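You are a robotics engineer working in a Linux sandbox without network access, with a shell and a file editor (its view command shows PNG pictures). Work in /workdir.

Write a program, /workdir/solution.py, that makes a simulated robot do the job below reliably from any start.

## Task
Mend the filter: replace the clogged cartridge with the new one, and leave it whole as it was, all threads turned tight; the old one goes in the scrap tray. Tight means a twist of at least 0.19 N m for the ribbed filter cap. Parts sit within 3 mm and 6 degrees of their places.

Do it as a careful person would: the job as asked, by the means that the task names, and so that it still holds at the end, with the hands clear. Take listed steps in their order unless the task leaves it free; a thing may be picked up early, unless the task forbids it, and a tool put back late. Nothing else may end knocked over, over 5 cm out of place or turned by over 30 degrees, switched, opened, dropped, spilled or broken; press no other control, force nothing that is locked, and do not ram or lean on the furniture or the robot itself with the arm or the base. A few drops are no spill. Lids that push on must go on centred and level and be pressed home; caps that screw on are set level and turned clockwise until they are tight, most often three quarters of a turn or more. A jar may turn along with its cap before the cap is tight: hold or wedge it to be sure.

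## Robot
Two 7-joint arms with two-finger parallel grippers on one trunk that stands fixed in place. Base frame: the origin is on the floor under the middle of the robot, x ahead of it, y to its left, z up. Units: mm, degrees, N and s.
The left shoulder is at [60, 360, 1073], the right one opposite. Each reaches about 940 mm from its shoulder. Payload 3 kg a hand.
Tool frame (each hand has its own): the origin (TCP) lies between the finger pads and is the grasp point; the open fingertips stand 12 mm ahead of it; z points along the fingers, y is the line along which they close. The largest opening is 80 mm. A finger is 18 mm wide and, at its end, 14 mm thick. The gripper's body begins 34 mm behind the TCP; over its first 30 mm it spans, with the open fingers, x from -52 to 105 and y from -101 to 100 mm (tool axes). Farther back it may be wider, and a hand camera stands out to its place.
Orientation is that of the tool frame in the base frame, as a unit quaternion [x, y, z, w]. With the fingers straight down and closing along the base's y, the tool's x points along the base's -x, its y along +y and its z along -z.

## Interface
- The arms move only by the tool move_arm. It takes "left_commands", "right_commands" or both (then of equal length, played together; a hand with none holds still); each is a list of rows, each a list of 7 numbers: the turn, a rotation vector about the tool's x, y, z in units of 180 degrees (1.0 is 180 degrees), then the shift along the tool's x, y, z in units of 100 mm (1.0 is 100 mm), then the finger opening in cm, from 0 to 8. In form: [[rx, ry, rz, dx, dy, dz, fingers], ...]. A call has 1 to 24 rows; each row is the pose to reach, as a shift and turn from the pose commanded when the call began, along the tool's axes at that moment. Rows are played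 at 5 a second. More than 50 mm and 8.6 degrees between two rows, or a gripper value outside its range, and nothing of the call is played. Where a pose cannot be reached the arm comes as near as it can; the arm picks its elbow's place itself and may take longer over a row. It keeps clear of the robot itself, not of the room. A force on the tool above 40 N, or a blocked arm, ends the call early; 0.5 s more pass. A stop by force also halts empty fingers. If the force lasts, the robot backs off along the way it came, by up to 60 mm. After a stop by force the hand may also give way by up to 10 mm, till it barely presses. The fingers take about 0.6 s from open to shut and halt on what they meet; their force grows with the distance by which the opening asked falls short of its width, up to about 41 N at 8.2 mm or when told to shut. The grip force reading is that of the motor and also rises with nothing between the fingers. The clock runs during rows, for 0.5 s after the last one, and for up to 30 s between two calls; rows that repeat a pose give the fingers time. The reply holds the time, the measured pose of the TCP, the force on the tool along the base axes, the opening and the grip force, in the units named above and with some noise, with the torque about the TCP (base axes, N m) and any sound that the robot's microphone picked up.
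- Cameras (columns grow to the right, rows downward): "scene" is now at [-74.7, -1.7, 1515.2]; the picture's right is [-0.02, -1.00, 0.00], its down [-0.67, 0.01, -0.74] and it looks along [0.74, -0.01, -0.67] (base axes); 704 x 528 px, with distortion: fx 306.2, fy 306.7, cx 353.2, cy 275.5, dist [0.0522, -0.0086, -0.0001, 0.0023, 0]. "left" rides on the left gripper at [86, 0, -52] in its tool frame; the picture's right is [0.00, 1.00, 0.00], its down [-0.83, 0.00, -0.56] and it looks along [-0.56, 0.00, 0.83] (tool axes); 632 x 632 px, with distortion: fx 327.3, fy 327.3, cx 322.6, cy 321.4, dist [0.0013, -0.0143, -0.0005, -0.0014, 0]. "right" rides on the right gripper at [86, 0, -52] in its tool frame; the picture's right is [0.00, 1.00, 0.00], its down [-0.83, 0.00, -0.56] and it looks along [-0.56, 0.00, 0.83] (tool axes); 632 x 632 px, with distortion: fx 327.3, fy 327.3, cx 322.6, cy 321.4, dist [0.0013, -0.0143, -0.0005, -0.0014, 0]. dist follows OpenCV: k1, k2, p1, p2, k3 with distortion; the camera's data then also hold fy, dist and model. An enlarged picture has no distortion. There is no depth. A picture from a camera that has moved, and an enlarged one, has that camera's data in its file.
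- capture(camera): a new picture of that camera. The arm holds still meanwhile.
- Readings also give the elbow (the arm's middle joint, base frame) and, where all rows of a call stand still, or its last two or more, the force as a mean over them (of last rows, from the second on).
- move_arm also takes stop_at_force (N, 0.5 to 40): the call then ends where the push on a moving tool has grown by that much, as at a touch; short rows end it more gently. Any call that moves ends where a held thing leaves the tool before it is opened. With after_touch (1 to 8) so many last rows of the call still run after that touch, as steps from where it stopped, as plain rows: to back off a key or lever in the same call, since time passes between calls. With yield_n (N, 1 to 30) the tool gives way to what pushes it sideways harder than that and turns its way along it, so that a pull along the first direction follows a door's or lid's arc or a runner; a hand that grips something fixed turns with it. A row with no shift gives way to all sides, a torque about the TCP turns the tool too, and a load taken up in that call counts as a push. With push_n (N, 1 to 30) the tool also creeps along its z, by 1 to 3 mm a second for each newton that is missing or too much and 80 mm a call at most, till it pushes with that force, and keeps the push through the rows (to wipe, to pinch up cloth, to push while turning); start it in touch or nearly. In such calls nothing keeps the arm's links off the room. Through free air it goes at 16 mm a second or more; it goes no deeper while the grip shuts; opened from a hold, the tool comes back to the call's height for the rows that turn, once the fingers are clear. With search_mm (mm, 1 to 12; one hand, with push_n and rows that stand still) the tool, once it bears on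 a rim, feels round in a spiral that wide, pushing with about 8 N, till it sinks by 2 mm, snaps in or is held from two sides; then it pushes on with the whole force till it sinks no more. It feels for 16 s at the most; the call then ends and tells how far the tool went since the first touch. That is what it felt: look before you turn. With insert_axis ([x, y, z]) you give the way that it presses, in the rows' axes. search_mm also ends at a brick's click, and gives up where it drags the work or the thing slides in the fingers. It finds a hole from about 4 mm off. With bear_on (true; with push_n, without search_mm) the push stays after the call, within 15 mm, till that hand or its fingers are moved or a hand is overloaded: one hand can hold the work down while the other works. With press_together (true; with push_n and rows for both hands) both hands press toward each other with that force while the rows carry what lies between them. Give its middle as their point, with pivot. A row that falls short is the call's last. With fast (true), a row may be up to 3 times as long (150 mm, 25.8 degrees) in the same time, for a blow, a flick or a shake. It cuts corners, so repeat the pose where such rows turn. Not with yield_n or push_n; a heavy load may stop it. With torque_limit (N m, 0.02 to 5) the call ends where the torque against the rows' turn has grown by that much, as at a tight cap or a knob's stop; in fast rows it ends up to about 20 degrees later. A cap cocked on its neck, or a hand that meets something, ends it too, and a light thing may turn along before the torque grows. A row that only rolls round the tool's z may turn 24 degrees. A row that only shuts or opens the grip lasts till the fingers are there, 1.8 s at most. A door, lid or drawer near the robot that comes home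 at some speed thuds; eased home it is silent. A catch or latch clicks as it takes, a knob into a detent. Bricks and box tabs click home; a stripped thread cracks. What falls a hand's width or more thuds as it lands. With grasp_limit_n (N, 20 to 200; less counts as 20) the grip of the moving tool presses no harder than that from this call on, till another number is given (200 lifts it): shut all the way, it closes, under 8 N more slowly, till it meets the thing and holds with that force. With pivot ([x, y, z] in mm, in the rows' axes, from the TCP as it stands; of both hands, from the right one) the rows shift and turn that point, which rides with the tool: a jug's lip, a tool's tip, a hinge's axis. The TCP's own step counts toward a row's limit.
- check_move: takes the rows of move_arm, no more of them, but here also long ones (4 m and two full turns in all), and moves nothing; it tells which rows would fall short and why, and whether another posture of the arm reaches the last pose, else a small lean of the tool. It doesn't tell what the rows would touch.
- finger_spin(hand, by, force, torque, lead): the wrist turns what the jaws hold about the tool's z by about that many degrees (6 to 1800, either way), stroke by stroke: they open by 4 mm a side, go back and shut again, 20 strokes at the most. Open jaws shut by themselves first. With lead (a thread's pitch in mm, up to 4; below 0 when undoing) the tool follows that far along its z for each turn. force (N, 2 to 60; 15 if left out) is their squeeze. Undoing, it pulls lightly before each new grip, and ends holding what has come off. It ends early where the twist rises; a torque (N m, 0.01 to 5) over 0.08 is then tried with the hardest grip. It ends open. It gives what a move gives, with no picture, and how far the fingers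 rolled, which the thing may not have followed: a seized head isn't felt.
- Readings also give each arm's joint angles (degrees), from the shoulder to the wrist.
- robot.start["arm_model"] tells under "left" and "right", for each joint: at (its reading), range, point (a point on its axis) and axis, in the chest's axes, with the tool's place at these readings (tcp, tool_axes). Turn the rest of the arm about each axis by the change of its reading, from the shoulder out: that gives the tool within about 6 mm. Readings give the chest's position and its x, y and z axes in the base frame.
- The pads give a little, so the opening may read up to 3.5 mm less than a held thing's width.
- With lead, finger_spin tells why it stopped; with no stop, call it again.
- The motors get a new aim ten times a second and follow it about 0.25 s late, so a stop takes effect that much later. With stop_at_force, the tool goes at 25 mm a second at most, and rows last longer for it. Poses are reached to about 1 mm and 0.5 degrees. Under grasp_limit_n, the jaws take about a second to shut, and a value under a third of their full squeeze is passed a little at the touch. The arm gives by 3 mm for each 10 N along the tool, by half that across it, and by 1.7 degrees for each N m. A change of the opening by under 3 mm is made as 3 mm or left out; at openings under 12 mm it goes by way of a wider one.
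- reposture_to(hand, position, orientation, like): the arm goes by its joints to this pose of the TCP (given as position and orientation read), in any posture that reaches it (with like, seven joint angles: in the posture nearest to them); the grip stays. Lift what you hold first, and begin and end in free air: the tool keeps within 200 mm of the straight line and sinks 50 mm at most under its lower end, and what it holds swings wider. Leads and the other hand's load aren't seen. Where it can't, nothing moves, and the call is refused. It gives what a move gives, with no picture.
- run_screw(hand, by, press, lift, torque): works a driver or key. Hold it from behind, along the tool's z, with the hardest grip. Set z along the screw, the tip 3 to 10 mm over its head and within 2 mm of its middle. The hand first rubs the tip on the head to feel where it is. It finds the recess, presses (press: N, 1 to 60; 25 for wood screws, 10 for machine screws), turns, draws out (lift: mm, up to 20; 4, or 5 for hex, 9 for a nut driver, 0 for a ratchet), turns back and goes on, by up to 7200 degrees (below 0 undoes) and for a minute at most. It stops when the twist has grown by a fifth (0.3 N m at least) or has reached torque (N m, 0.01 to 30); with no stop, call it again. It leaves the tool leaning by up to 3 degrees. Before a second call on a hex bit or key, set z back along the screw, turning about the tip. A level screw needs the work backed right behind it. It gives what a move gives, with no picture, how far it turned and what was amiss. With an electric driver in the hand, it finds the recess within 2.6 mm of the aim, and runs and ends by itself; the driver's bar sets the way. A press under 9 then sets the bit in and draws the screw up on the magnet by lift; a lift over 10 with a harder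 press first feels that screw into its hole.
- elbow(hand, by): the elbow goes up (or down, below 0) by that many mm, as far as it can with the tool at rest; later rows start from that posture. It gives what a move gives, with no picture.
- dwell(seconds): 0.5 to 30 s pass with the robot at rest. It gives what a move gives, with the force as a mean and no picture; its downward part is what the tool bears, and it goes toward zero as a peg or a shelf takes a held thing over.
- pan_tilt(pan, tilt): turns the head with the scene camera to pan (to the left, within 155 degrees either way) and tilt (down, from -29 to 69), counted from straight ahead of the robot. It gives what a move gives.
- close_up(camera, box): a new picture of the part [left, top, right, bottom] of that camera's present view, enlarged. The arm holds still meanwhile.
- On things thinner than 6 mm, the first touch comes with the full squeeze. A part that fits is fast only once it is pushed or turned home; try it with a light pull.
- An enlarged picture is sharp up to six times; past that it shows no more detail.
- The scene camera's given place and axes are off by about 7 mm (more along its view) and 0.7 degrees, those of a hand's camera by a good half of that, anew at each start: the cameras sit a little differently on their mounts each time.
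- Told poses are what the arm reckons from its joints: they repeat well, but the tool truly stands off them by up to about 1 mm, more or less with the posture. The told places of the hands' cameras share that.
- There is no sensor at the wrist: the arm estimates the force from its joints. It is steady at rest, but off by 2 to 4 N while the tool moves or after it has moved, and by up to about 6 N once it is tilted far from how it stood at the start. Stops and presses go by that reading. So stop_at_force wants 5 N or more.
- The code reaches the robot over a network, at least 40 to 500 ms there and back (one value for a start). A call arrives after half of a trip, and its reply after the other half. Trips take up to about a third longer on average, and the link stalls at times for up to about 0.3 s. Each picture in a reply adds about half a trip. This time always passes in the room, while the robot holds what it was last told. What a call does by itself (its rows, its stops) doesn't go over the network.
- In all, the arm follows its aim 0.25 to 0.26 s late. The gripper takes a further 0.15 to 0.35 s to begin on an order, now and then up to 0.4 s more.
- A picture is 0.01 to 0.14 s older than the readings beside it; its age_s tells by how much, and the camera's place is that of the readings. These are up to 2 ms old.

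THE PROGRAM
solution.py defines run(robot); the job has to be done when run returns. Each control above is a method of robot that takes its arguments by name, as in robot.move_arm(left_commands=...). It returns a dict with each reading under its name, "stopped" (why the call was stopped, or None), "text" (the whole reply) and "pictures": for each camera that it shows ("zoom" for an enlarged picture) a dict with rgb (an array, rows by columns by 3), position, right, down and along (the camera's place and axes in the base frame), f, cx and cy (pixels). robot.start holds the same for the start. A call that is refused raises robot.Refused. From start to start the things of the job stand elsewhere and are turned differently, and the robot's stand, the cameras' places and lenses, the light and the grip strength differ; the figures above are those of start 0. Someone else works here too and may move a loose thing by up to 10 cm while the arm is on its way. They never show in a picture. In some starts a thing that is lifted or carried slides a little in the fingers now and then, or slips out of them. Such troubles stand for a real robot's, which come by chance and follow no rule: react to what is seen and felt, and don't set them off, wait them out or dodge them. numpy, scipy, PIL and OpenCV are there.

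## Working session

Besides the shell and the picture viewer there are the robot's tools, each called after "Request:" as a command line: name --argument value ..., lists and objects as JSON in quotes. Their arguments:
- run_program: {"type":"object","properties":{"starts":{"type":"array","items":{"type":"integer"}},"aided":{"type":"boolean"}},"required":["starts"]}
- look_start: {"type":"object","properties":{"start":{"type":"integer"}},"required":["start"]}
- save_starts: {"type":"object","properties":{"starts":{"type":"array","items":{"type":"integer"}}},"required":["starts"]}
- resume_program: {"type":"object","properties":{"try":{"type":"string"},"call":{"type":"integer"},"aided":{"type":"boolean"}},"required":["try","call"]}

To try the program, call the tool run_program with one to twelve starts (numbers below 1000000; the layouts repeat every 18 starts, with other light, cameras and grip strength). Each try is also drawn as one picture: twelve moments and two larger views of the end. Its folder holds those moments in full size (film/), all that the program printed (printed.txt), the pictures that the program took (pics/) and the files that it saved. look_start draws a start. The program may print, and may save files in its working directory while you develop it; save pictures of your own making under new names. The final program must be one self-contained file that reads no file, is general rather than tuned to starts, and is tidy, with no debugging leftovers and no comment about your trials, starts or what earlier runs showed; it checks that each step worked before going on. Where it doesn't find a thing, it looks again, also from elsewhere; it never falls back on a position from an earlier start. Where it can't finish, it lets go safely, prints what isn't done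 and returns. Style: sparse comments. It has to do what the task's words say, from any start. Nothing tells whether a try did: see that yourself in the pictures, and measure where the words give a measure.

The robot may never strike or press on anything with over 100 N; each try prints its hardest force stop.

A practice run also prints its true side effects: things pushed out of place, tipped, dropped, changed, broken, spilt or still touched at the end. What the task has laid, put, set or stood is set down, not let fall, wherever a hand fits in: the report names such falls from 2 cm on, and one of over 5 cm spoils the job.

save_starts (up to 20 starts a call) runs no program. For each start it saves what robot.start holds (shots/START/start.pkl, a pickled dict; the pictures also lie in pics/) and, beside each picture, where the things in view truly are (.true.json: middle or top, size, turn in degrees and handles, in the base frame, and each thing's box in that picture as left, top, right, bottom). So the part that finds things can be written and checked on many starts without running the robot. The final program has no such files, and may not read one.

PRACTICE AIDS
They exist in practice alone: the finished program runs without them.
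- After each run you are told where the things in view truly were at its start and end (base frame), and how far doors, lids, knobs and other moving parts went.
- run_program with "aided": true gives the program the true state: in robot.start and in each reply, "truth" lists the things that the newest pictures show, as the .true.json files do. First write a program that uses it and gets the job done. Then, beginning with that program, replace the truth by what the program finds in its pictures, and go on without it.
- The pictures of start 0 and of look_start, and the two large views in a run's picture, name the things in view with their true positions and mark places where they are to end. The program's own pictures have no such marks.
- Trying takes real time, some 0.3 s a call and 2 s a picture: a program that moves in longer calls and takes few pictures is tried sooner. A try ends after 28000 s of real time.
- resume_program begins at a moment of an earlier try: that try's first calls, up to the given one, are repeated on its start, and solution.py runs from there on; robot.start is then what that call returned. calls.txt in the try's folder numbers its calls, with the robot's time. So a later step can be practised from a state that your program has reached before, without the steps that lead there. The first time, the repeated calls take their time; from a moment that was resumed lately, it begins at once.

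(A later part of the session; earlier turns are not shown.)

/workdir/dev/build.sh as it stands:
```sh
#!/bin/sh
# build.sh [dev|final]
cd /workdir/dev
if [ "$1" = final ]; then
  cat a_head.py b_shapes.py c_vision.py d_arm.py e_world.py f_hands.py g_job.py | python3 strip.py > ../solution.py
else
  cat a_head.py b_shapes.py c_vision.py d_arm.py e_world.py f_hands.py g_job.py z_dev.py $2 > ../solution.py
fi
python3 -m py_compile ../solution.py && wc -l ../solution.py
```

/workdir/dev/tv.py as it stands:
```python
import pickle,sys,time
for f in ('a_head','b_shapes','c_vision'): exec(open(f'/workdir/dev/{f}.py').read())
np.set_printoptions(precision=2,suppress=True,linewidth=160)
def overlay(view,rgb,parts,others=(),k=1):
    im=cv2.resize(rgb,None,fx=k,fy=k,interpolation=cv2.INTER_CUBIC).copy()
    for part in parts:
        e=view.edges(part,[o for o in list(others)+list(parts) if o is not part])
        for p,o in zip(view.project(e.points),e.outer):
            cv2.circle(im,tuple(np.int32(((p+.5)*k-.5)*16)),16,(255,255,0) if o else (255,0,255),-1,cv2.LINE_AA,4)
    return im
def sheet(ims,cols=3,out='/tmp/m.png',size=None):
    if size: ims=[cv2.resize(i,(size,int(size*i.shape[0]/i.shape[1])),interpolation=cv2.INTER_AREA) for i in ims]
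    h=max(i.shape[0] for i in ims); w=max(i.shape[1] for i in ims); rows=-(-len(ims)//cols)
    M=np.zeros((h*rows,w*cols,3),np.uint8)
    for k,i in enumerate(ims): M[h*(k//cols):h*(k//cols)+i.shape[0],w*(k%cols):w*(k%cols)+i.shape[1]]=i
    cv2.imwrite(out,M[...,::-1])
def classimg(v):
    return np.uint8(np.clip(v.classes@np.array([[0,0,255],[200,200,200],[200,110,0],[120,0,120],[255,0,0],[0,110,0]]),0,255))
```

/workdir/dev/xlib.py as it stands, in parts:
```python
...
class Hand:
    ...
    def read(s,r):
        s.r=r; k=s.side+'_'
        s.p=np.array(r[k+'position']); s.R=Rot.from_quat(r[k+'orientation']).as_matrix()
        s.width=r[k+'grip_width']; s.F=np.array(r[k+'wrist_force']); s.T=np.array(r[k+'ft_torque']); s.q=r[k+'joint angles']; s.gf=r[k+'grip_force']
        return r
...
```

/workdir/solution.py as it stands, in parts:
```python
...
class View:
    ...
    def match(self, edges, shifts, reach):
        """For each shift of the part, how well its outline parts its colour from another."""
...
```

```bash
cd /workdir/dev; cat f_hands.py
```

```text
# ---------------------------------------------------------------- finding and handling

# Grades of merit.
FAINT, SEEN, CLEAR, SURE = 0.3, 0.42, 0.54, 0.6
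# Views of a thing: the hand's extra tilt, its roll and its distance.
TWO_SIDES = ((0, -80, 55), (0, 0, 70))
ALL_ROUND = ((0, 0, 70), (0, 55, 45), (0, -105, 45), (25, -30, 40), (42, 0, 35))
# Sideways shifts to try, in the tool's axes, when a part does not go into its seat.
NUDGES = ((0, 0), (0, 0), (1.3, 0), (-1.3, 0), (0, 1.3), (0, -1.3), (2.6, 0), (-2.6, 0))
Find = namedtuple("Find", "merit part views")
Plan = namedtuple("Plan", "arm grip part axes goal goal_axes")


def grip_on(shape, height, slant, skew=0):
    """The shape in the tool's axes, gripped at that height with the fingers at that slant to its axis."""
    axis = UP @ pointing(0, slant) @ turn(UP * skew)
    return Part(shape, -height * axis, axis)


def grips_on(shape, lean, for_seat):
    """All ways to grip the shape as it rests at that lean, the straightest first."""
    for slant in sorted(range(-170, 181, 10), key=lambda s: abs(s - 2) + 25 * (s < 0)):
        tips = 12 * math.cos(math.radians(slant)) + 9 * abs(math.sin(math.radians(slant)))
        if for_seat and abs(slant) > 70:
            continue
        if shape is CAP:
            yield grip_on(shape, 50 if abs(slant) <= 90 else 16, slant)
        elif shape is STOPPER:
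            yield grip_on(shape, 13.5 + tips if for_seat else 11, slant)
        elif abs(slant) <= 110:
            yield grip_on(shape, 85 + max(tips, 9), slant)
    if shape is STOPPER and not for_seat:
        for tilt, skew in itertools.product((0, 15, -15), range(0, 360, 10)):
            yield grip_on(shape, 11, lean + tilt, skew)


def width_at(grip):
    """The least and the most that the fingers' opening may read in that grip."""
    if grip.shape is not STOPPER:
        return 2 * grip.shape.radius - 4.2, 2 * grip.shape.radius + 2.8
    return (11.5, 18.5) if -grip.foot @ grip.axis > 15 else (18.5, 35.5)


def opening_for(grip):
    return min(width_at(grip)[1] + (12 if grip.shape is STOPPER else 18.5), 80)


def give_of(part, sideways, up):
    lean = 0.01 if BODY in part.shape.members else 2 if part.lean < 15 else 8
    return sideways, sideways, up, lean, lean


class Worker:
    """Finds, takes and sets down parts with either arm."""

    def __init__(self, robot):
        self.robot = robot
        self.right, self.left = self.arms = Arm(robot, "right"), Arm(robot, "left")
        self.head = Camera("scene")
        self.bench = Bench()
        self.busy = self.right
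        self.unplaced = set()

    def reaches(self, arm, position, axes):
        joints = arm.solve(position, axes)
        return joints is not None and self.bench.clearance(arm.forearm(joints)) > 82

    def travel(self, arm, position, axes):
        """Goes to a pose, over whatever stands in the way."""
        lean, roll = arm.way(position, axes)
        hull = np.vstack([PALM, finger_points(arm.width)] + ([arm.held.surface()] if arm.held else []))
        t = np.linspace(0, 1, 16)[:, None]
        hulls = hull @ (arm.axes @ turn(lean * t) @ turn(UP * roll * t)).transpose(0, 2, 1)
        far, margin = norm((position - arm.position)[:2]) > 80, 30 if arm.held else 20
        for height in np.arange(min(position[2], arm.position[2]), 1200, 10):
            start, end = (np.r_[p[:2], max(p[2], height)] for p in (arm.aim[0], position))
            swept = hulls + (start + t * (end - start))[:, None]
            # Long ways also pass over the height of a cartridge, wherever it may stand by now.
            if self.bench.clearance(swept).min() > (margin if far else 6) and (
                    not far or swept[..., 2].min() > self.bench.level + 105 + margin):
                break
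        if start[2] > arm.aim[0][2] + 3:
            arm.move(start)
        arm.move(end, axes)
        if end[2] > position[2]:
            arm.move(position, axes)

    def rest(self, arm):
        """Draws the arm back in line with its shoulder, so that the elbow does not swing out."""
        middle, ahead, back = (np.array([x, math.copysign(y, arm.shoulder[1]), 1120])
                               for x, y in ((660, 120), (660, 340), (420, 340)))
        if norm(arm.position - back) > 20:
            self.busy = arm
            for place in (middle, ahead) if arm.joints[5] < 15 else (ahead,):
                self.travel(arm, place, pointing(0))
                arm.straighten()
            arm.move(back)

    def use(self, arm):
        self.rest(self.left if arm is self.right else self.right)
        self.busy = arm

    def by_nearness(self, *parts):
        return sorted(self.arms, key=lambda arm: max(norm(part.middle - arm.shoulder) for part in parts))

    def overviews(self):
        """Pictures from the head: as it stands, then turned to other directions."""
        for arm in self.arms:
            self.rest(arm)
        for direction in (None, (20, 45), (-20, 45), (0, 42)):
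            if direction:
                self.robot.pan_tilt(pan=direction[0], tilt=direction[1])
            yield View(self.head, self.robot.capture(camera="scene")["pictures"]["scene"])

    def view_of(self, arm, part, tilt=0, roll=0, distance=70):
        """A picture of the part from the arm's camera, if the arm gets near enough."""
        top = part.middle + UP * abs(part.axis[2]) * part.shape.height / 2
        hull = np.vstack([PALM, finger_points(80)])
        for extra, rise in itertools.product((0, 10, 20, 30, 45), (0, 30, 60, 90, 130)):
            axes = pointing(arm.bearing(top), min(tilt + extra, 50)) @ turn(UP * roll * arm.wrist_sense)
            position = top - axes[:, 2] * distance + UP * rise
            if (position[2] > self.bench.level + 130 and self.bench.clearance(position + hull @ axes.T) > 10
                    and self.reaches(arm, position, axes)):
                self.use(arm)
                self.travel(arm, position, axes)
                return arm.look()

    def study(self, arm, guess, stances=TWO_SIDES):
        """Measures a part near the guess from several sides. Returns None if it is not there."""
        others = self.bench.others(guess)
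        for _ in range(3):
            first = self.view_of(arm, guess, *stances[0])
            if first is None:
                return None
            part = fit([first], slide([first], guess, 32, others), others, give_of(guess, 4, 1))
            hits = [(merit(first, part, others, 2) * self.bench.room_for(part), part)]
            if hits[0][0] < SURE or part.lean > 15 or guess.shape in self.unplaced:
                hits += self.bench.spot(first, guess.shape, guess.middle)
            score, part = max(hits, key=lambda hit: hit[0])
            log("first", part, [h[0] for h in hits], first)
            if score < SEEN:
                return None
            if norm(part.middle - guess.middle) < 40:
                break
            guess = part
        views = [first, *filter(None, (self.view_of(arm, part, *stance) for stance in stances[1:]))]
        if stances is ALL_ROUND:
            parts = [fit(views, part, others, give_of(part, 10, 10), (6, 5, 4, 3, 2, 1, 0.7), arm.camera)]
        else:
            parts = [fit(views, hit, others, give_of(hit, 5, 1 if len(hits) > 1 else 3), (5, 3, 2, 1, 0.7))
                     for s, hit in hits if s > score - 0.2 and norm(hit.middle - part.middle) < 40]
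        part = max(parts, key=lambda p: likeness(views, p, others))
        merits = [merit(view, part, others) for view in views]
        log("study", part, merits, *views)
        if np.mean(merits) > SEEN and min(merits) > FAINT:
            return Find(np.mean(merits), part, views)

    def sightings(self, shape):
        """Places where the shape may be: as the head sees the table, then as the hands do."""
        bench, whole = self.bench, next(self.overviews())
        table = whole.project(np.pad(GRID[bench.top > 0], ((0, 0), (0, 1)), constant_values=bench.level))
        (left, top), (right, bottom) = np.clip([table.min(0) - (10, 40), table.max(0) + 10], 0, whole.size - 1)
        hits, width = [], (right - left) * 0.4
        for x in np.linspace(left, right - width, 3):
            zoom = self.robot.close_up(camera="scene", box=[int(n) for n in (x, top, x + width, bottom)])
            hits += bench.spot(View(self.head, zoom["pictures"]["zoom"]), shape)
        tried = []
        for score, part in sorted(hits, key=lambda hit: -hit[0]):
            log("sighted", part, score)
            if score > SEEN and len(tried) < 3 and all(norm(part.middle - p) > 40 for p in tried):
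                tried.append(part.middle)
                yield part
        for y, x in itertools.product((350, 100, -150, -400), (580, 820)):
            mark = resting(CAP, np.array([x, y]), bench.level + 40)
            view = self.view_of(self.by_nearness(mark)[0], mark, 0, 0, 130)
            hits = bench.spot(view, shape) if view else []
            yield from (part for score, part in hits[:1] if score > SEEN + 0.08)

    def find(self, shape):
        """Finds a loose part, beginning where it was last seen."""
        bench = self.bench
        known = [bench.last_seen[shape]] if shape in bench.last_seen else []
        finds = []
        for guess in itertools.chain([bench.whole(known[0])] if shape in bench.parts else known, self.sightings(shape)):
            finds += filter(None, [self.study(self.by_nearness(guess)[0], guess)])
            if finds and finds[-1].merit > CLEAR:
                break
            if not finds:
                bench.forget(guess)
        if not finds:
            raise Trouble(f"the {shape.name} is nowhere to be seen")
        best = max(finds, key=lambda found: found.merit)
        bench.note(best.part)
        return best

    def still_there(self, view, part, others, within=3, least=SEEN):
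        seen = fit([view], part, others, (2, 2, 0.3, 0.5, 0.5), (2, 1, 0.7))
        log("there", seen, [merit(view, seen, others), *(seen.foot - part.foot)], view)
        if merit(view, seen, others) < least or norm(seen.middle - part.middle) > within:
            raise Trouble(f"the {part.shape.name} has moved")
        return seen

    def stances(self, grip, part):
        """The hand's outline, and the tool axes with which it holds the part there from above, clear of the table."""
        hull = np.vstack([PALM, finger_points(opening_for(grip))]) - grip.foot
        options = turn(np.arange(-180, 180, 15)[:, None] * part.axis) @ frame(part.axis) @ frame(grip.axis).T
        lowest = part.foot[2] + (options[:, 2] @ hull.T).min(1)
        return hull, options[(options[:, 2, 2] < -0.2) & (lowest > self.bench.level)]

    def fitting_axes(self, arm, grip, part, margin):
        """Tool axes with which the arm can hold the part at that place, and well above it."""
        bench = self.bench
        ignore, above = set(part.shape.members) | set(grip.shape.members), 140
        if bench.in_filter(part):
            ignore, above = ignore | set(bench.whole(bench.parts[BODY]).shape.members), 100
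        hull, options = self.stances(grip, part)
        easy = pointing(arm.bearing(part.middle), 10)
        for axes in options[np.argsort(-np.einsum("nij,ij->n", options, easy))]:
            if bench.clearance(part.foot + hull @ axes.T, ignore) > margin and all(
                    self.reaches(arm, part.foot - axes @ grip.foot + UP * up, axes) for up in (0, above)):
                return axes

    def plan(self, part, goals, for_seat):
        """An arm and a grip that take the part from where it is to one of the goals, which all lean alike."""
        shape = next(iter(part.shape.members))
        parts = [part, part.flipped()] if shape in (NEW, OLD) and part.lean > 45 else [part]
        grips = [grip for grip in grips_on(shape, part.lean, for_seat) if goals and len(self.stances(grip, goals[0])[1])]
        for margin, grip, arm, part in itertools.product((12, 3), grips, self.by_nearness(part, *goals[:1]), parts):
            axes = self.fitting_axes(arm, grip, part, margin)
            for goal in goals if axes is not None else ():
                goal_axes = self.fitting_axes(arm, grip, goal, margin)
                if goal_axes is not None:
                    return Plan(arm, grip, part, axes, goal, goal_axes)

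    def parking(self, shape, lean, near, room):
        """The shape at that lean on free places of the table, the roomy ones first."""
        bench, places = self.bench, []
        for least, place in itertools.product((room, 50), bench.free_places(near)[:250]):
            if len(places) < 12 and all(norm(place - other) > 55 for other in places) and bench.distance(
                    resting(CAP, place, bench.level + 10).surface(), shape.members) > least:
                places.append(place)
        headings = np.random.permutation(8) * 45 if lean % 180 else [0]
        return [resting(shape, place, bench.level, lean, heading) for place in places for heading in headings]

    def reach_for(self, arm, grip, part, axes):
        """Brings the open fingers round the part."""
        position, axes = pose_for(grip, part, axes)
        self.use(arm)
        arm.opening = opening_for(grip)
        self.travel(arm, position + 45 * unit(UP - axes[2, 1] * axes[:, 1]), axes)
        self.still_there(arm.look(), part, self.bench.others(part))
        if arm.move(position, axes, step=5, stop_at_force=9) and norm(arm.position - position) > 5:
            raise Trouble(f"something is in the way of the {part.shape.name}")

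    def close_on(self, arm, grip, limit=200):
        arm.jaws(0, grasp_limit_n=limit)
        log("closed", None, arm.width)
        least, most = width_at(grip)
        if not least < arm.width < most:
            raise Trouble(f"the fingers missed the {grip.shape.name}")

    def lift(self, arm, grip, part, height):
        self.bench.forget(part)
        self.unplaced |= set(part.shape.members)
        start = arm.aim[0]
        for spare in (2, 1, 0):
            arm.hold(part)
            arm.held_width = arm.width
            if all(arm.move(start + UP * 12, step=2, stop_at_force=10) for _ in range(2)):
                self.release(arm)
                raise Trouble(f"the {part.shape.name} is stuck")
            if arm.width > arm.held_width - 0.35 or not spare:
                break
            # The opening shrinks when a part slides toward the fingertips: grip it afresh.
            log("SLID", None, [arm.held_width, arm.width])
            arm.move(start, step=2, stop_at_force=6)
            arm.jaws(opening_for(grip))
            arm.move(start)
            self.close_on(arm, grip)
        arm.move(start + UP * height)

    def pick(self, plan):
        self.reach_for(plan.arm, plan.grip, plan.part, plan.axes)
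        self.close_on(plan.arm, plan.grip)
        clear = self.bench.level + (160 if plan.part.shape.height > 100 else 185) - plan.part.foot[2]
        self.lift(plan.arm, plan.grip, plan.part, clear if self.bench.in_filter(plan.part) else 30)

    def review(self, arm):
        """Looks how the held part sits in the fingers now."""
        view = arm.look()
        score, load = follow([view], arm.load, self.bench.others(arm.held), 16, arm.axes.T[::2])
        log("held", load, [score, *(load.foot - arm.load.foot)], view)
        if score < FAINT:
            raise Trouble(f"the {load.shape.name} sits badly in the fingers")
        arm.hold(load)
        return view

    def lower(self, arm, goal):
        """Lowers the load till it touches. Returns by how much it then stands above the goal."""
        above = (arm.load.foot - goal.foot)[2]
        if above < 12 or not arm.rise(6 - above, 5, stop_at_force=7):
            arm.rise((goal.foot - arm.load.foot)[2] - 8, 1.5, stop_at_force=6)
        log("lowered", arm.load, (arm.load.foot - goal.foot))
        return (arm.load.foot - goal.foot)[2]

    def release(self, arm):
        part = self.bench.note(arm.load)
        self.unplaced -= set(part.shape.members)
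        arm.jaws(arm.width + 22)
        arm.rise(50)
        return part

    def seat(self, arm, goal, axes, base, height):
        """Puts the load into its seat on the base, lining the two up from that height."""
        self.travel(arm, *pose_for(arm.held, goal.shifted(UP * (height + 25)), axes))
        self.review(arm)
        for nudge in NUDGES:
            arm.move(*pose_for(arm.held, goal.shifted(UP * height), axes), step=12)
            for _ in range(3):
                seen = self.still_there(self.review(arm), base, self.bench.others(base) + [arm.load], least=FAINT)
                aim = goal.shifted((seen.top - base.top + unit(axes.T[:2] * [1, 1, 0]).T @ nudge) * [1, 1, 0])
                position, axes = pose_for(arm.held, aim.shifted(UP * height), axes)
                off = norm(position - arm.position)
                arm.move(position, axes)
                if off < 2.5:
                    break
            if abs(self.lower(arm, goal)) < 4:
                return self.release(arm)
            arm.rise(height - (arm.load.foot - goal.foot)[2])
        raise Trouble(f"the {goal.shape.name} does not go into its seat")

    def bare(self, view, goal, load):
        """Whether the view shows nothing but table or tray at the goal."""
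        a = np.arange(0, 6.2, 0.3)
        ring = np.column_stack([np.cos(a), np.sin(a), 0 * a])
        floor = np.r_[goal.middle[:2], self.bench.level] + np.vstack([ring * r for r in (12, 28, 44)])
        rays = floor[:, None] + np.linspace(0, 1, 80)[:, None] * (view.eye - floor)[:, None]
        pixels = view.project(floor)
        seen = view.shows(pixels) & ~(load.contains(rays) | view.in_hand(rays)).any(1)
        colour = RED if self.bench.in_tray(goal.middle) else GREEN
        share = (sample(view.classes[..., colour].copy(), pixels)[seen] > 0.3).sum()
        log("bare", None, [share, seen.sum()])
        return share >= 0.75 * seen.sum()

    def set_down(self, arm, goal, axes):
        """Sets the load down on the table or in the tray."""
        self.travel(arm, *pose_for(arm.held, goal.shifted(UP * 125), axes))
        if not self.bare(self.review(arm), goal, arm.load):
            raise Trouble(f"the place for the {goal.shape.name} is not free")
        for _ in range(3):
            arm.move(*pose_for(arm.held, goal.shifted(UP * 25), axes))
            self.review(arm)
            arm.move(*pose_for(arm.held, goal.shifted(UP * 20), axes))
            if abs(self.lower(arm, goal)) < 6:
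                return self.release(arm)
        raise Trouble(f"the {goal.shape.name} does not come down where it should")

    def park(self, arm, near):
        """Sets the load down on a free place."""
        shape = arm.held.shape
        for margin, lean in itertools.product((20, 4), shape.leans[:2]):
            for goal in self.parking(shape, lean, near, 60):
                axes = self.fitting_axes(arm, arm.held, goal, margin)
                if axes is not None:
                    return self.set_down(arm, goal, axes)
        raise Trouble(f"there is no room for the {shape.name}")

    def stopover(self, part):
        """A plan that puts the part where there is room, and closer to upright if it can."""
        for lean in (37, 60, 120, 140, 180) if part.shape is STOPPER else part.shape.leans:
            plan = self.plan(part, self.parking(part.shape, lean, np.array([520, part.middle[1] / 2]), 100), False)
            if plan:
                return plan

    def carry_out(self, plan):
        self.pick(plan)
        self.set_down(plan.arm, plan.goal, plan.goal_axes)

    def fetch(self, part, goals):
        """Takes the part so that it can be put at one of the goals; first turns it or makes room, if need be."""
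        bench, shape = self.bench, next(iter(part.shape.members))
        for _ in range(5):
            plan = self.plan(part, goals, goals[0].lean < 45) or self.plan(part, goals[1:], False)
            if plan:
                self.pick(plan)
                return plan
            neighbours = (self.find(other.shape).part for other in bench.others(part)
                          if not bench.in_filter(other) and norm((other.middle - part.middle)[:2]) < 150)
            plan = next(filter(None, map(self.stopover, itertools.chain([part], neighbours))), None)
            if not plan:
                break
            self.carry_out(plan)
            part = self.find(shape).part
        raise Trouble(f"the {part.shape.name} cannot be gripped where it is")

    def let_go(self):
        """After a trouble: frees the busy hand and raises it."""
        arm, bench = self.busy, self.bench
        if arm.held:
            try:
                arm.rise(max(bench.level + 190 - arm.load.surface()[:, 2].min(), 1))
                self.park(arm, arm.position)
                return
            except Trouble as trouble:
                print(f"Trouble: {trouble}.")
        if arm.held:
            arm.rise(bench.level + 10 - arm.position[2], 4, stop_at_force=7)
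        bench.missing = self.unplaced - set(bench.parts)
        for shape in bench.missing:
            bench.last_seen[shape] = resting(shape, arm.position, bench.level)
        arm.jaws(max(arm.opening, arm.width + 15 * (arm.opening == 0), 30))
        arm.rise(min(max(bench.level + 220 - arm.position[2], 5), 150))
```

```bash
cd /workdir/dev; cat g_job.py z_dev.py x_cfg.py x_drop.py; cat /tmp/e6.py /tmp/a5.py
```

```text
# ---------------------------------------------------------------- the job

STROKE = 150.0
LEAD = PITCH * STROKE / 360
# The arm's torque reading wanders by some 0.15 N m, so the cap is turned well past the 0.19 N m asked.
FIRM_TWIST = 0.45
TRIES = 7


class Job(Worker):
    def __init__(self, robot):
        super().__init__(robot)
        self.surveyed = self.tight = self.checked = False

    @property
    def body(self):
        return self.bench.parts[BODY]

    def inside(self, shape):
        return shape in self.bench.parts and shape in self.bench.whole(self.body).shape.members

    def gap(self, shape):
        """How high a part stands above its seat."""
        return (self.bench.parts[shape].foot - self.body.foot)[2] - SEATS[shape]

    def home(self, shape, play=0.0):
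        return (self.inside(shape) and shape not in self.unplaced and self.bench.parts[shape].lean < 5
                and self.gap(shape) < 3.5 + play)

    def scrapped(self):
        old = self.bench.parts.get(OLD)
        return bool(old and OLD not in self.unplaced and self.bench.in_tray(old.middle, 15)
                    and old.surface()[:, 2].min() < self.bench.level + 15)

    def survey(self):
        """Finds the things, and learns on the filter how the cameras sit."""
        bench = self.bench
        for view in self.overviews():
            bench.chart(view)
            bench.find_card(view)
            hits = bench.spot(view, CLOSED)
            if hits and hits[0][0] > SEEN:
                break
        else:
            raise Trouble("the filter is nowhere to be seen")
        closed = bench.note(hits[0][1])
        for arm in self.arms:
            found = self.study(arm, closed, ALL_ROUND)
            if not found:
                raise Trouble("the filter is not where it seemed to be")
            closed = bench.note(found.part)
        bench.level = closed.foot[2]
        bench.note(closed._replace(shape=CLOSED.under(OLD, SEATS[OLD]).under(STOPPER, SEATS[STOPPER])))
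        view = next(self.overviews())
        for _, seen in bench.spot(view, CLOSED, closed.middle)[:1]:
            turned = swing(unit(seen.middle - view.eye), unit(closed.middle - view.eye))
            self.head.error[3:] += turned @ view.told_axes * (norm(turned) < 3)
        log("cameras", None, [*self.left.camera.error, *self.right.camera.error, *self.head.error[3:]])
        bench.chart(view)
        bench.find_card(view)
        bench.find_tray(view)
        for score, new in bench.spot(view, NEW, leans=(0,))[:1]:
            log("new", new, score, view)
            if score > SEEN:
                bench.note(new)
        self.surveyed = True

    def seated(self, views, guess, play, least=SEEN):
        """Notes the part if the views show it up to that far from the guess."""
        directions = np.eye(3) if guess.shape is STOPPER else UP[None]
        score, part = follow(views, guess, self.bench.others(guess), play, directions)
        log("seated", part, [score, *(part.foot - guess.foot)], *views)
        if score >= least:
            return self.bench.note(part)

    def cocked_cap(self, views):
        """Notes the cap if it hangs askew on the filter."""
        others = self.bench.others(Part(CAP, None, None))
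        guesses = (Part(CAP, self.body.point(height), turn(UP * heading) @ turn([0, lean, 0]) @ UP)
                   for height, lean, heading in itertools.product((135, 155), (15, 35), range(0, 360, 30)))
        caps = (fit(views, guess, others, (8, 8, 8, 12, 12), (9, 6, 4, 2, 1)) for guess in guesses)
        cap = max(caps, key=lambda cap: mean_merit(views, cap, others))
        log("cocked", cap, mean_merit(views, cap, others), *views)
        if mean_merit(views, cap, others) > SURE:
            return self.bench.note(cap)

    def inspect(self, arm):
        """Measures the filter, and sees what it holds."""
        bench = self.bench
        whole = bench.whole(self.body)
        loosely_capped = whole._replace(shape=BODY.under(CAP, SEATS[CAP] + THREAD))
        for guess in itertools.chain((whole, self.body, loosely_capped), self.sightings(whole.shape)):
            found = self.study(arm, guess)
            if found:
                break
        else:
            raise Trouble("the filter is nowhere to be seen")
        whole, views = bench.note(found.part._replace(shape=whole.shape)), found.views
        cartridges = [shape for shape in (OLD, NEW) if shape in whole.shape.members] or (OLD, NEW)
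        for shape in (CAP, STOPPER, *cartridges):
            if shape in whole.shape.members or shape not in bench.parts:
                bench.parts.pop(shape, None)
                guess = self.body.carrying(shape, SEATS[shape] + THREAD * 0.7 * (shape is CAP))
                # Under the stopper a cartridge hardly shows, but there has to be one.
                covered = shape in cartridges and self.inside(STOPPER)
                seen = self.seated(views, guess, *((0, 0) if covered else (12,)))
                if shape is CAP and CAP in self.unplaced:
                    seen = seen or self.cocked_cap(views)
                if seen and shape is not STOPPER:
                    break

    def locate(self, shape):
        """A part with what stands on it, whether in the filter or loose."""
        bench = self.bench
        if self.inside(shape):
            return bench.whole(bench.parts[shape])
        if shape is STOPPER and OLD in bench.parts and not self.inside(OLD):
            if STOPPER not in bench.parts or STOPPER in bench.whole(bench.parts[OLD]).shape.members:
                _, old, views = self.find(OLD)
                bench.parts.pop(STOPPER, None)
                for end in (old, old.flipped()) if old.lean > 45 else (old,):
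                    if self.seated(views, end.carrying(STOPPER, SEATS[STOPPER] - SEATS[OLD]), 10 * (old.lean < 45)):
                        return bench.parts[STOPPER]
        return self.find(shape).part

    def find_dropped_parts(self):
        for shape in SEATS:
            if shape in self.bench.missing:
                self.locate(shape)

    def straddle_cap(self):
        """Brings a hand straight down round the cap. Returns the arm and the grip."""
        cap, grip = self.bench.parts[CAP]._replace(axis=UP), grip_on(CAP, 48, 0)
        for arm in self.arms:
            axes = pointing(arm.bearing(cap.foot))
            if arm.solve(cap.top + UP * 60, axes) is not None:
                self.reach_for(arm, grip, cap, axes)
                return arm, grip
        raise Trouble("the cap is out of reach")

    def regrip(self, arm, grip, stroke, limit=200):
        """Opens, turns the wrist back for that stroke and grips the cap again."""
        if arm.opening == 0:
            arm.jaws(opening_for(grip))
        arm.roll((arm.model["range"][6].mean() - arm.joints[6]) * arm.wrist_sense - stroke / 2, rate=22)
        self.close_on(arm, grip, limit)

    def stroke(self, arm, degrees, rate, **options):
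        """Turns the cap, following its thread."""
        before = arm.aim[0]
        stopped = arm.roll(degrees, PITCH * degrees / 360, rate, **options)
        if not stopped:
            gap = np.clip(self.gap(CAP) + (arm.aim[0] - before)[2], 0, THREAD)
            self.bench.note(self.bench.parts[CAP].shifted(UP * (gap - self.gap(CAP))))
        return stopped

    def pulls_free(self, arm):
        """Tries the cap with a light pull."""
        before = arm.position[2]
        arm.rise(4, 2)
        log("pull", None, arm.position[2] - before)
        if arm.position[2] - before > 2.6:
            return True
        arm.rise(-4 - LEAD / 2)
        return False

    def take_cap_off(self):
        self.tight = False
        plan = self.bench.parts[CAP].lean > 10 and self.stopover(self.bench.parts[CAP])
        if plan:
            return self.carry_out(plan)
        loose = CAP in self.unplaced or self.gap(CAP) > THREAD - 2.5
        thread = -1 if loose else THREAD + 0.5 - max(self.gap(CAP), 0)
        arm, grip = self.straddle_cap()
        self.regrip(arm, grip, -STROKE)
        for count in range(14):
            if thread < 0 and self.pulls_free(arm):
                break
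            if count:
                self.regrip(arm, grip, -STROKE)
            self.stroke(arm, -STROKE, 18, torque_limit=FIRM_TWIST if thread < PITCH else 3)
            thread -= LEAD
        else:
            raise Trouble("the cap does not come off")
        self.lift(arm, grip, self.bench.parts[CAP].shifted(UP * 4), 80)
        self.park(arm, self.body.foot + [0, math.copysign(120, arm.shoulder[1]), 0])

    def find_tray(self):
        if not any(self.bench.find_tray(view) for view in self.overviews()):
            raise Trouble("the tray is nowhere to be seen")

    def scrap_old(self):
        old, tray = self.locate(OLD), self.bench.tray
        heading = math.degrees(math.atan2(tray.axes[1, 0], tray.axes[0, 0]))
        goals = [resting(old.shape, tray.origin, self.bench.level + TRAY_FLOOR, lean, heading + turned)
                 for lean, turned in ((0, 0), (90, 0), (90, 180))]
        plan = self.fetch(old, goals[1:] if old.lean > 45 else goals[:1])
        old = self.set_down(plan.arm, plan.goal, plan.goal_axes)
        try:
            self.still_there(plan.arm.look(), old, self.bench.others(old), 6)
        except Trouble:
            self.find(OLD)

    def insert_new(self):
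        goal = self.body.carrying(NEW, SEATS[NEW])
        plan = self.fetch(self.locate(NEW), [goal])
        self.seat(plan.arm, goal, plan.goal_axes, self.body, 94)

    def insert_stopper(self):
        new = self.bench.parts[NEW]
        goal = new.carrying(STOPPER, SEATS[STOPPER] - SEATS[NEW])
        plan = self.fetch(self.locate(STOPPER), [goal])
        self.seat(plan.arm, goal, plan.goal_axes, new, 16)

    def put_cap_on(self):
        goal = self.body.carrying(CAP, SEATS[CAP] + THREAD)
        plan = self.fetch(self.locate(CAP), [goal])
        self.seat(plan.arm, goal, plan.goal_axes, self.bench.whole(self.body), 64)

    def tighten(self):
        arm, grip = self.straddle_cap()
        free = []
        for count in range(12):
            self.regrip(arm, grip, STROKE, 25)
            if count == 0:
                arm.rise(-1)
            for _ in range(1 if self.gap(CAP) > LEAD + 1 else 3):
                far = self.gap(CAP) > LEAD + 1
                free.append(arm.twist)
                stopped = self.stroke(arm, STROKE if far else STROKE / 3, 15 if far else 3, torque_limit=FIRM_TWIST)
                log("stroke", None, [self.gap(CAP), arm.joints[6], free[-1], arm.twist, bool(stopped)])
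                for _ in range(12 if stopped else 0):
                    arm.roll(2)
                    twist = arm.twist - np.median(free)
                    log("twist", None, twist)
                    if twist > FIRM_TWIST:
                        arm.jaws(opening_for(grip))
                        arm.rise(50)
                        self.tight = True
                        return
                if far or stopped:
                    break
        self.unplaced.add(CAP)
        raise Trouble("the cap does not get tight")

    def check(self):
        self.find_tray()
        self.find(OLD)
        self.checked = True

    def undone(self):
        """The steps still to do, in their order, with the arm that looks at the filter before each."""
        if not self.surveyed:
            return [(self.survey, None)]
        filled = self.home(NEW) and self.home(STOPPER)
        cocked = CAP in self.unplaced or (self.tight and not self.home(CAP))
        return [(step, arm) for step, arm, needed in (
            (self.find_dropped_parts, self.right, self.bench.missing),
            (self.take_cap_off, self.right, self.inside(CAP) and (cocked or not filled)),
            (self.scrap_old, self.left, not self.scrapped()),
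            (self.insert_new, self.right, not self.home(NEW)),
            (self.insert_stopper, self.left, not self.home(STOPPER)),
            (self.put_cap_on, self.right, not self.home(CAP, THREAD + 1)),
            (self.tighten, self.right, not self.tight),
            (self.check, self.right, not self.checked)) if needed]

    def advance(self):
        step, arm = self.undone()[0]
        if step == self.scrap_old:
            self.find_tray()
        if arm:
            self.inspect(arm)
        if step == self.undone()[0][0]:
            log(step.__name__.upper(), None)
            step()

    def attempt(self, action, *arguments):
        try:
            action(*arguments)
            return True
        except (Trouble, self.robot.Refused) as trouble:
            print(f"Trouble: {trouble}.")
            return False

    def work(self):
        tries = Counter()
        while self.undone() and tries[self.undone()[0]] < TRIES:
            tries[self.undone()[0]] += 1
            if not self.attempt(self.advance):
                any(self.attempt(self.let_go) for _ in range(3))
        for arm in self.arms:
            self.attempt(self.rest, arm)


def run(robot):
    job = Job(robot)
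    job.work()
    undone = [step.__name__.replace("_", " ") for step, _ in job.undone()]
    print(f"Not done: {', '.join(undone)}." if undone else "The filter is mended.")


# ---- development wrapper
import pickle, time, traceback
np.set_printoptions(precision=2, suppress=True, linewidth=200)
TRUE_NAMES = {NEW: 'cartridge', OLD: 'clogged cartridge', CAP: 'ribbed filter cap', STOPPER: 'cartridge stopper', BODY: 'washer filter body'}
DEV = dict(truth={}, n=0, clock=0, calls=[], views=[], hook=None)
class Spy:
    def __init__(s, robot):
        s._r = robot; s.start = robot.start; s.Refused = robot.Refused; s._see('start', {}, robot.start); DEV['n'] = 0
    def _see(s, name, kw, r):
        DEV['n'] += 1; DEV['clock'] = r.get('clock', DEV['clock'])
        for t in r.get('truth', []):
            if 'centre' in t: DEV['truth'][t['name']] = (DEV['n'], t)
        c = dict(r)
        if 'pictures' in c: c['pictures'] = {k: {a: b for a, b in p.items() if a != 'rgb'} for k, p in c['pictures'].items()}
        DEV['calls'].append((name, kw, c))
        if r.get('stopped'): print('      stop:', r['stopped'][:200])
        ex = {k: v for k, v in r.items() if not k.startswith(('left_', 'right_', 'chest', 'head', 'text', 'truth', 'pictures', 'clock', 'stopped', 'arm_model', 'taken', 'left joints', 'right joints'))}
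        ex = {k: v for k, v in ex.items() if not k.startswith(('stops so far', 'hardest press')) and 'times; it has' not in k}
        if ex: print('extra', ex) if 'heard' not in ex else OUT.append('      heard %s %s' % (DEV['n'], ex))
    def __getattr__(s, name):
        def call(**kw):
            r = getattr(s._r, name)(**kw); s._see(name, kw, r); return r
        return call
_View_init = View.__init__
def _init(self, camera, picture, jaws=None):
    _View_init(self, camera, picture, jaws); self.n = DEV['n']
View.__init__ = _init
def log(tag, part, values=None, *views):
    s = '%3d %4.0fs %-7s' % (DEV['n'], DEV['clock'], tag)
    if part is not None:
        kind = next(iter(part.shape.members)); m = part.point(kind.height / 2)
        s += ' %s%s %s %.0f*' % (kind.name[:7], '+' * (len(part.shape.members) - 1), m.round(0), part.lean)
        n, t = DEV['truth'].get(TRUE_NAMES[kind], (0, None))
        if t:
            s += ' err %s %s*%s' % ((m - t['centre']).round(1), t['tilt'], '' if n == DEV['n'] else ' (@%d)' % n)
        for v in views:
            DEV['views'].append((tag, v.n, v.camera.name, v.camera.error.copy(), v.jaws, [(k.name, h) for k, h in part.shape.members.items()], part.foot, part.axis))
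    OUT.append(s + ' ' + ('' if values is None else str(np.array(values, float).round(2))))
OUT = []
_print = print
def print(*a):
    s = ' '.join(map(str, a)); OUT.append(s)
    if not s.startswith(('      stop: stopped in row', '==')) or 'as much as was asked' not in s and 'torque grew' not in s and not s.startswith('=='):
        _print('[%d %.0fs]' % (DEV['n'], DEV['clock']), s[:260] if 'Traceback' not in s else s[-900:])
_run = run
def run(robot):
    t = time.process_time()
    try:
        _run(Spy(robot))
    except Exception:
        print(traceback.format_exc())
    import resource; print('cpu %.0f' % (time.process_time() - t), 'clock', DEV['clock'], 'MB', resource.getrusage(0).ru_maxrss // 1024)
    open('log.txt', 'w').write('\n'.join(OUT) + '\n')
    pickle.dump(dict(calls=DEV['calls'], views=DEV['views']), open('rec.pkl', 'wb'))

DROP_SHAPES = [('stopper', False), ('stopper', False), ('old cartridge', False), ('new cartridge', False), ('cap', False), ('cap', True)]
DROP_CALLS = [0, 1, 1, 1]


# ---- test harness: lets a held part fall once, at a random moment
import os, random
random.seed(os.urandom(8))
DROP = dict(shape=random.choice(DROP_SHAPES), skip=random.choice(DROP_CALLS), done=False)
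_play = Arm.play
def _play_and_drop(self, steps, **options):
    if self.held and not DROP['done'] and self.held.shape.name == DROP['shape'][0] and norm(steps[-1][1]) > 15 and not options:
        if (DROP['shape'][0] == 'cap') and (DROP['shape'][1] != (NEW in JOB[0].bench.parts and JOB[0].inside(NEW))):
            return _play(self, steps, **options)
        DROP['skip'] -= 1
        if DROP['skip'] < 0:
            DROP['done'] = True
            k = random.randint(1, len(steps))
            held, self.held = self.held, None
            self.opening = 0.0
            rows = steps[:k]
            self.robot.move_arm(**{self.side + '_commands': [[*map(float, np.r_[np.divide(w, 180), np.divide(d, 100)]), 0 if i < k - 3 else (self.width + 8) / 10] for i, (w, d) in enumerate(rows + rows[-1:] * (k < 4) * 2)]})
            self.read(self.robot.move_arm(**{self.side + '_commands': [[0] * 6 + [(self.width + 3) / 10]] * 2}))
            self.read(self.robot.move_arm(**{self.side + '_commands': [[0] * 7] * 2}))
            self.aim = self.position, self.axes
            print('TEST DROP', DROP['shape'], self.position.round())
            raise Trouble(f"the {held.shape.name} slipped out of the fingers")
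    return _play(self, steps, **options)
Arm.play = _play_and_drop
JOB = []
_job_init = Job.__init__
def _keep(self, robot):
    _job_init(self, robot); JOB.append(self)
Job.__init__ = _keep
exec(open('/workdir/dev/lv.py').read())
for f in ('f_hands','g_job'): exec(open(f'/workdir/dev/{f}.py').read())
import types
rng=np.random.default_rng(int(sys.argv[2])); shape={'s':STOPPER,'n':NEW,'c':CAP,'o':OLD}[sys.argv[1]]
def log(*a): pass
for d in ['019_start100','019_start102','019_start104','018_start7']:
    r=Run('/workdir/runs/'+d); job=Job(types.SimpleNamespace(start=r.calls[0][2])); job.bench=b=bench_of(r,0)
    T={t['name']:np.array(t['centre']) for t in r.calls[0][2]['truth'] if 'centre' in t}
    b.parts={}; body=b.note(resting(BODY,T['washer filter body'],741))
    if shape in (STOPPER,CAP): b.note(body.carrying(NEW,43))
    if shape is not OLD: b.note(resting(OLD,b.tray.origin,745))
    if shape is not CAP: b.note(resting(CAP,body.foot+[30,-150,0],741))
    goal=body.carrying(shape,SEATS[shape]); goals=[goal]
    if shape is OLD: goals=[resting(OLD,b.tray.origin,745,90,h) for h in (90,270)]
    n=0; keep=dict(b.parts)
    while n<8:
        place=body.foot+(b.tray.origin-body.foot)*rng.uniform(-.3,1.1)+np.r_[rng.normal(0,60,2),0]
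        lean=rng.choice(shape.leans[1:]); part=resting(shape,place,741+4*b.in_tray(place),lean,rng.uniform(0,360))
        b.parts.pop(shape,None)
        if b.distance(part.point(np.linspace(0,shape.height,5)[:,None])+UP*8)<shape.radius*.8 : continue
        n+=1; t0=time.time(); s='%s %s lean %d tray %d dbody %d dold %d:'%(d[-8:],np.int32(part.middle),lean,b.in_tray(place),norm((part.middle-body.foot)[:2]),norm((part.middle-b.tray.origin)[:2]))
        for _ in range(5):
            b.note(part)
            plan=job.plan(part,goals,goals[0].lean<45)
            if plan: s+=' DIRECT %s slant %d tilt %d'%(plan.arm.side,angle(-plan.grip.axis,UP),angle(-plan.axes[:,2],UP)); break
            plan=next(filter(None,map(job.stopover,[part]+[o for o in b.others(part) if not b.in_filter(o) and norm((o.middle-part.middle)[:2])<150])),None)
            if plan and plan.part.shape is not shape:
                s+=' move %s'%plan.part.shape.name; b.note(plan.goal); continue
            if not plan: s+=' NONE'; break
            s+=' via %d (skew %d %s slant %d tilts %d %d)'%(plan.goal.lean,np.degrees(np.arctan2(plan.grip.axis[1],abs(plan.grip.axis[0]))),plan.arm.side[0],angle(-plan.grip.axis,UP),angle(-plan.axes[:,2],UP),angle(-plan.goal_axes[:,2],UP))
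            g=plan.goal; l=min(shape.leans,key=lambda l:abs(l-g.lean)); part=resting(shape,g.middle,741,l,math.degrees(math.atan2(g.axis[1],g.axis[0])))
        b.parts=dict(keep); print(s,'%.0fs'%(time.time()-t0),flush=True)
exec(open('/workdir/dev/lv.py').read())
for f in ('f_hands','g_job'): exec(open(f'/workdir/dev/{f}.py').read())
import types
def log(*a): pass
for d,shape in (('022_start208',NEW),):
    r=Run('/workdir/runs/'+d); job=Job(types.SimpleNamespace(start=r.calls[0][2])); job.bench=b=bench_of(r,0)
    T={t['name']:np.array(t['centre']) for t in r.calls[0][2]['truth'] if 'centre' in t}
    b.parts={}; body=b.note(resting(BODY,T['washer filter body'],741)); b.note(resting(CAP,np.array([700.,-150]),741))
    n=[l[1] for l in r.logged if l[0]=='study' and l[5][0][0]==shape.name][-1]
    part=b.note(r.parts(n)[-1][1]); print(part.middle,part.axis,'card',b.card.origin,b.card.axes[:,0],b.from_card(part.middle),body.foot)
    cv2.imwrite('/tmp/m.png',np.hstack([r.rgb(n),r.rgb(n-2)])[...,::-1])
    res=[]
    for arm in job.arms:
      for part_ in (part,part.flipped()):
        grips=[(s,h,k,up,grip_on(shape,h,s,k).shifted(np.array([0,0,up]))) for s in range(30,151,10) for h in (12,30,54,80,97) for k in (0,15,-15,30,-30) for up in (0,7)]
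        for s,h,k,up,grip in grips:
            hull = np.vstack([PALM, finger_points(opening_for(grip))]) - grip.foot
            options = turn(np.arange(-180, 180, 5)[:, None] * part_.axis) @ frame(part_.axis) @ frame(grip.axis).T
            for axes in options[options[:,2,2]<-.4]:
                if axes[0,2]<0: continue
                c=b.clearance(part_.foot+hull@axes.T,{shape})
                if c>0:
                    q=arm.solve(part_.foot-axes@grip.foot,axes)
                    if q is not None: res.append((round(min(c,b.clearance(arm.forearm(q))-79),1),arm.side,s,h,k,up,round(c,1),axes[:,2].round(2)))
    for k in (0,15,30):
      for x in sorted([x for x in res if abs(x[4])==k],key=lambda x:-x[0])[:4]: print('  ',x)
```

```bash
cd /workdir/dev; cat > strip.py <<'EOF'
import sys,re
out=[l for l in sys.stdin.read().split('\n') if not re.match(r'\s*log\(',l)]
text='\n'.join(out).rstrip('\n')+'\n'
text=re.sub(r'\n+(# -{20,})',r'\n\n\n\1',text)
sys.stdout.write(text)
EOF
./build.sh final; cd ..; awk 'length>120{print FILENAME": "FNR": "length}' solution.py; grep -n "log(" solution.py; python3 -m pyflakes solution.py 2>&1 | head; ls runs | tail -8; cat dev/lv.py; cat dev/xlib.py | head -50
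```

```text
1439 ../solution.py
solution.py: 966: 121
196:        u, v = (np.log(smooth[..., k] / smooth[..., 1]) for k in (0, 2))
201:        u, v = u - math.log(red / green) - 0.24, v - math.log(blue / green) - 0.14
240:        sigma = 0.6 * 1.2 ** round(math.log(max(sigma / 0.6, 1), 1.2))
python3.13: No module named pyflakes
021_start210
021_start211
022_start106
022_start108
022_start112
022_start115
022_start206
022_start208
import pickle,glob,sys,time,os
for f in ('a_head','b_shapes','c_vision','d_arm','e_world'): exec(open(f'/workdir/dev/{f}.py').read())
exec('def overlay'+open('/workdir/dev/tv.py').read().split('def overlay')[1])
np.set_printoptions(precision=2,suppress=True,linewidth=180)
NAMES={s.name:s for s in (NEW,OLD,CAP,STOPPER,BODY)}
TRUE_NAMES = {NEW: 'cartridge', OLD: 'clogged cartridge', CAP: 'ribbed filter cap', STOPPER: 'cartridge stopper', BODY: 'washer filter body'}
class Run:
    def __init__(s,d):
        s.d=d; R=pickle.load(open(d+'/rec.pkl','rb')); s.calls=R['calls']; s.logged=R['views']
        files=[f for f in sorted(glob.glob(d+'/pics/*.png'),key=lambda f:int(os.path.basename(f).split('_')[0])) if not os.path.basename(f).startswith('000')]
        ns=[i for i,c in enumerate(s.calls) if i and c[2].get('pictures')]
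        s.file=dict(zip(ns,files)) if len(ns)==len(files) else None
        s.err={}
        for tag,n,cam,err,*_ in s.logged: s.err[cam]=err
    def rgb(s,n): return cv2.imread(s.file[n])[...,::-1].copy()
    def view(s,n):
        (k,p),=s.calls[n][2]['pictures'].items(); name='scene' if k=='zoom' else k
        cam=Camera(name); cam.error=s.err.get(name,np.zeros(6)).copy()
        for m in sorted(s.file):
            (kk,pp),=s.calls[m][2]['pictures'].items()
            if kk==name and m<n: View(cam,dict(pp,rgb=s.rgb(m))); break
        r=next(c[2] for c in s.calls[n::-1] if 'left_position' in c[2]); jaws=None
        if name!='scene': jaws=(np.array(r[name+'_position']),Rotation.from_quat(r[name+'_orientation']).as_matrix(),r[name+'_grip_width'])
        return View(cam,dict(p,rgb=s.rgb(n)),jaws)
    def truth(s,n,shape):
        for t in s.calls[n][2].get('truth',[]):
            if t['name']==TRUE_NAMES[shape] and 'centre' in t: return t
    def parts(s,n):
        out=[]
        for tag,m,cam,err,jaws,mem,foot,axis in s.logged:
            if m==n:
                sh=NAMES[mem[0][0]]
                for nm,h in mem[1:]: sh=sh.under(NAMES[nm],h)
                out.append((tag,Part(sh,foot,axis)))
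        return out
def crop(view,im,point,mm,k,size=420):
    c=(view.project(point)+.5)*k; h=mm*view.scale(point)*k
    M=np.array([[size/2/h,0,size/2-c[0]*size/2/h],[0,size/2/h,size/2-c[1]*size/2/h]])
    return cv2.warpAffine(im,M,(size,size),flags=cv2.INTER_AREA)
def bench_of(r,upto):
    b=Bench(); n=[l[1] for l in r.logged if l[0]=='new'][0]; v=r.view(n); b.level=741.; b.chart(v); b.find_card(v); b.find_tray(v)
    return b
import numpy as np, math
from scipy.spatial.transform import Rotation as Rot
DOWN=np.diag([-1.,1.,-1.])
def Rz(a): return Rot.from_euler('z',a,degrees=True).as_matrix()
def Ry(a): return Rot.from_euler('y',a,degrees=True).as_matrix()
def ori(yaw,tilt=0): return Rz(yaw)@Ry(-tilt)@DOWN
class Hand:
    def __init__(s,robot,side):
        s.robot,s.side=robot,side; s.read(robot.start); s.grip=s.width/10
    def read(s,r):
        s.r=r; k=s.side+'_'
        s.p=np.array(r[k+'position']); s.R=Rot.from_quat(r[k+'orientation']).as_matrix()
        s.width=r[k+'grip_width']; s.F=np.array(r[k+'wrist_force']); s.T=np.array(r[k+'ft_torque']); s.q=r[k+'joint angles']; s.gf=r[k+'grip_force']
        return r
    def show(s,tag=''):
        r=s.r
        extra={k:v for k,v in r.items() if not k.startswith(('left_','right_','chest','head','text','truth','pictures','clock','stopped'))}
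        yaw=math.degrees(math.atan2(-s.R[0,1],s.R[1,1]))
        print(tag,s.side,'t',r['clock'],'p',s.p,'yaw %.1f'%yaw,'z',s.R[:,2].round(3),'w',s.width,'gf',s.gf,'F',s.F,r.get(s.side+'_mean force'),'T',s.T,'q',s.q,'stop',r['stopped'],extra)
    def rows(s,rows,**kw):
        return s.read(s.robot.move_arm(**{s.side+'_commands':[[float(x) for x in r] for r in rows]},**kw))
    def go(s,p=None,R=None,grip=None,step=40,turn=8,hold=0,**kw):
        p=s.p if p is None else np.array(p,float); R=s.R if R is None else R
        if grip is not None: s.grip=grip
        while True:
            d=s.R.T@(p-s.p); w=Rot.from_matrix(s.R.T@R).as_rotvec(degrees=True)
            n=max(1,math.ceil(np.linalg.norm(d)/step),math.ceil(np.linalg.norm(w)/turn))
            m=min(n,24-hold)
            rows=[[*(w/180*i/n),*(d/100*i/n),s.grip] for i in range(1,m+1)]
            r=s.rows(rows+[rows[-1]]*hold,**kw)
            if m==n or r['stopped']: return r
    def jaws(s,g,**kw):
        s.grip=g
        return s.rows([[0,0,0,0,0,0,g]]*2,**kw)
    def roll(s,deg,dz=0,per=12,**kw):
        n=min(24,math.ceil(abs(deg)/per))
        return s.rows([[0,0,deg/180*i/n,0,0,dz/100*i/n,s.grip] for i in range(1,n+1)],**kw)
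def truth(r,name):
    for t in r.get('truth',[]):
        if t['name']==name and 'centre' in t: return t
def showtruth(r):
    for t in r.get('truth',[]):
        if 'centre' in t: print('   ',t['name'],t['centre'],t['size'],t['yaw'],t['tilt'],t['foot_top_z'])
def brief(h,tag=''):
    r=h.r; yaw=math.degrees(math.atan2(-h.R[0,1],h.R[1,1]))
    extra={k:v for k,v in r.items() if not k.startswith(('left','right_','right joints','chest','head','text','truth','pictures','clock','stopped'))}
    print(tag,h.p,'yaw %.0f'%yaw,'w',h.width,'gf',h.gf,'F',h.F,'Tz',h.T[2],(r['stopped'] or '')[:70],extra or '')
S,O,N,C,B='cartridge stopper','clogged cartridge','cartridge','ribbed filter cap','washer filter body'
```

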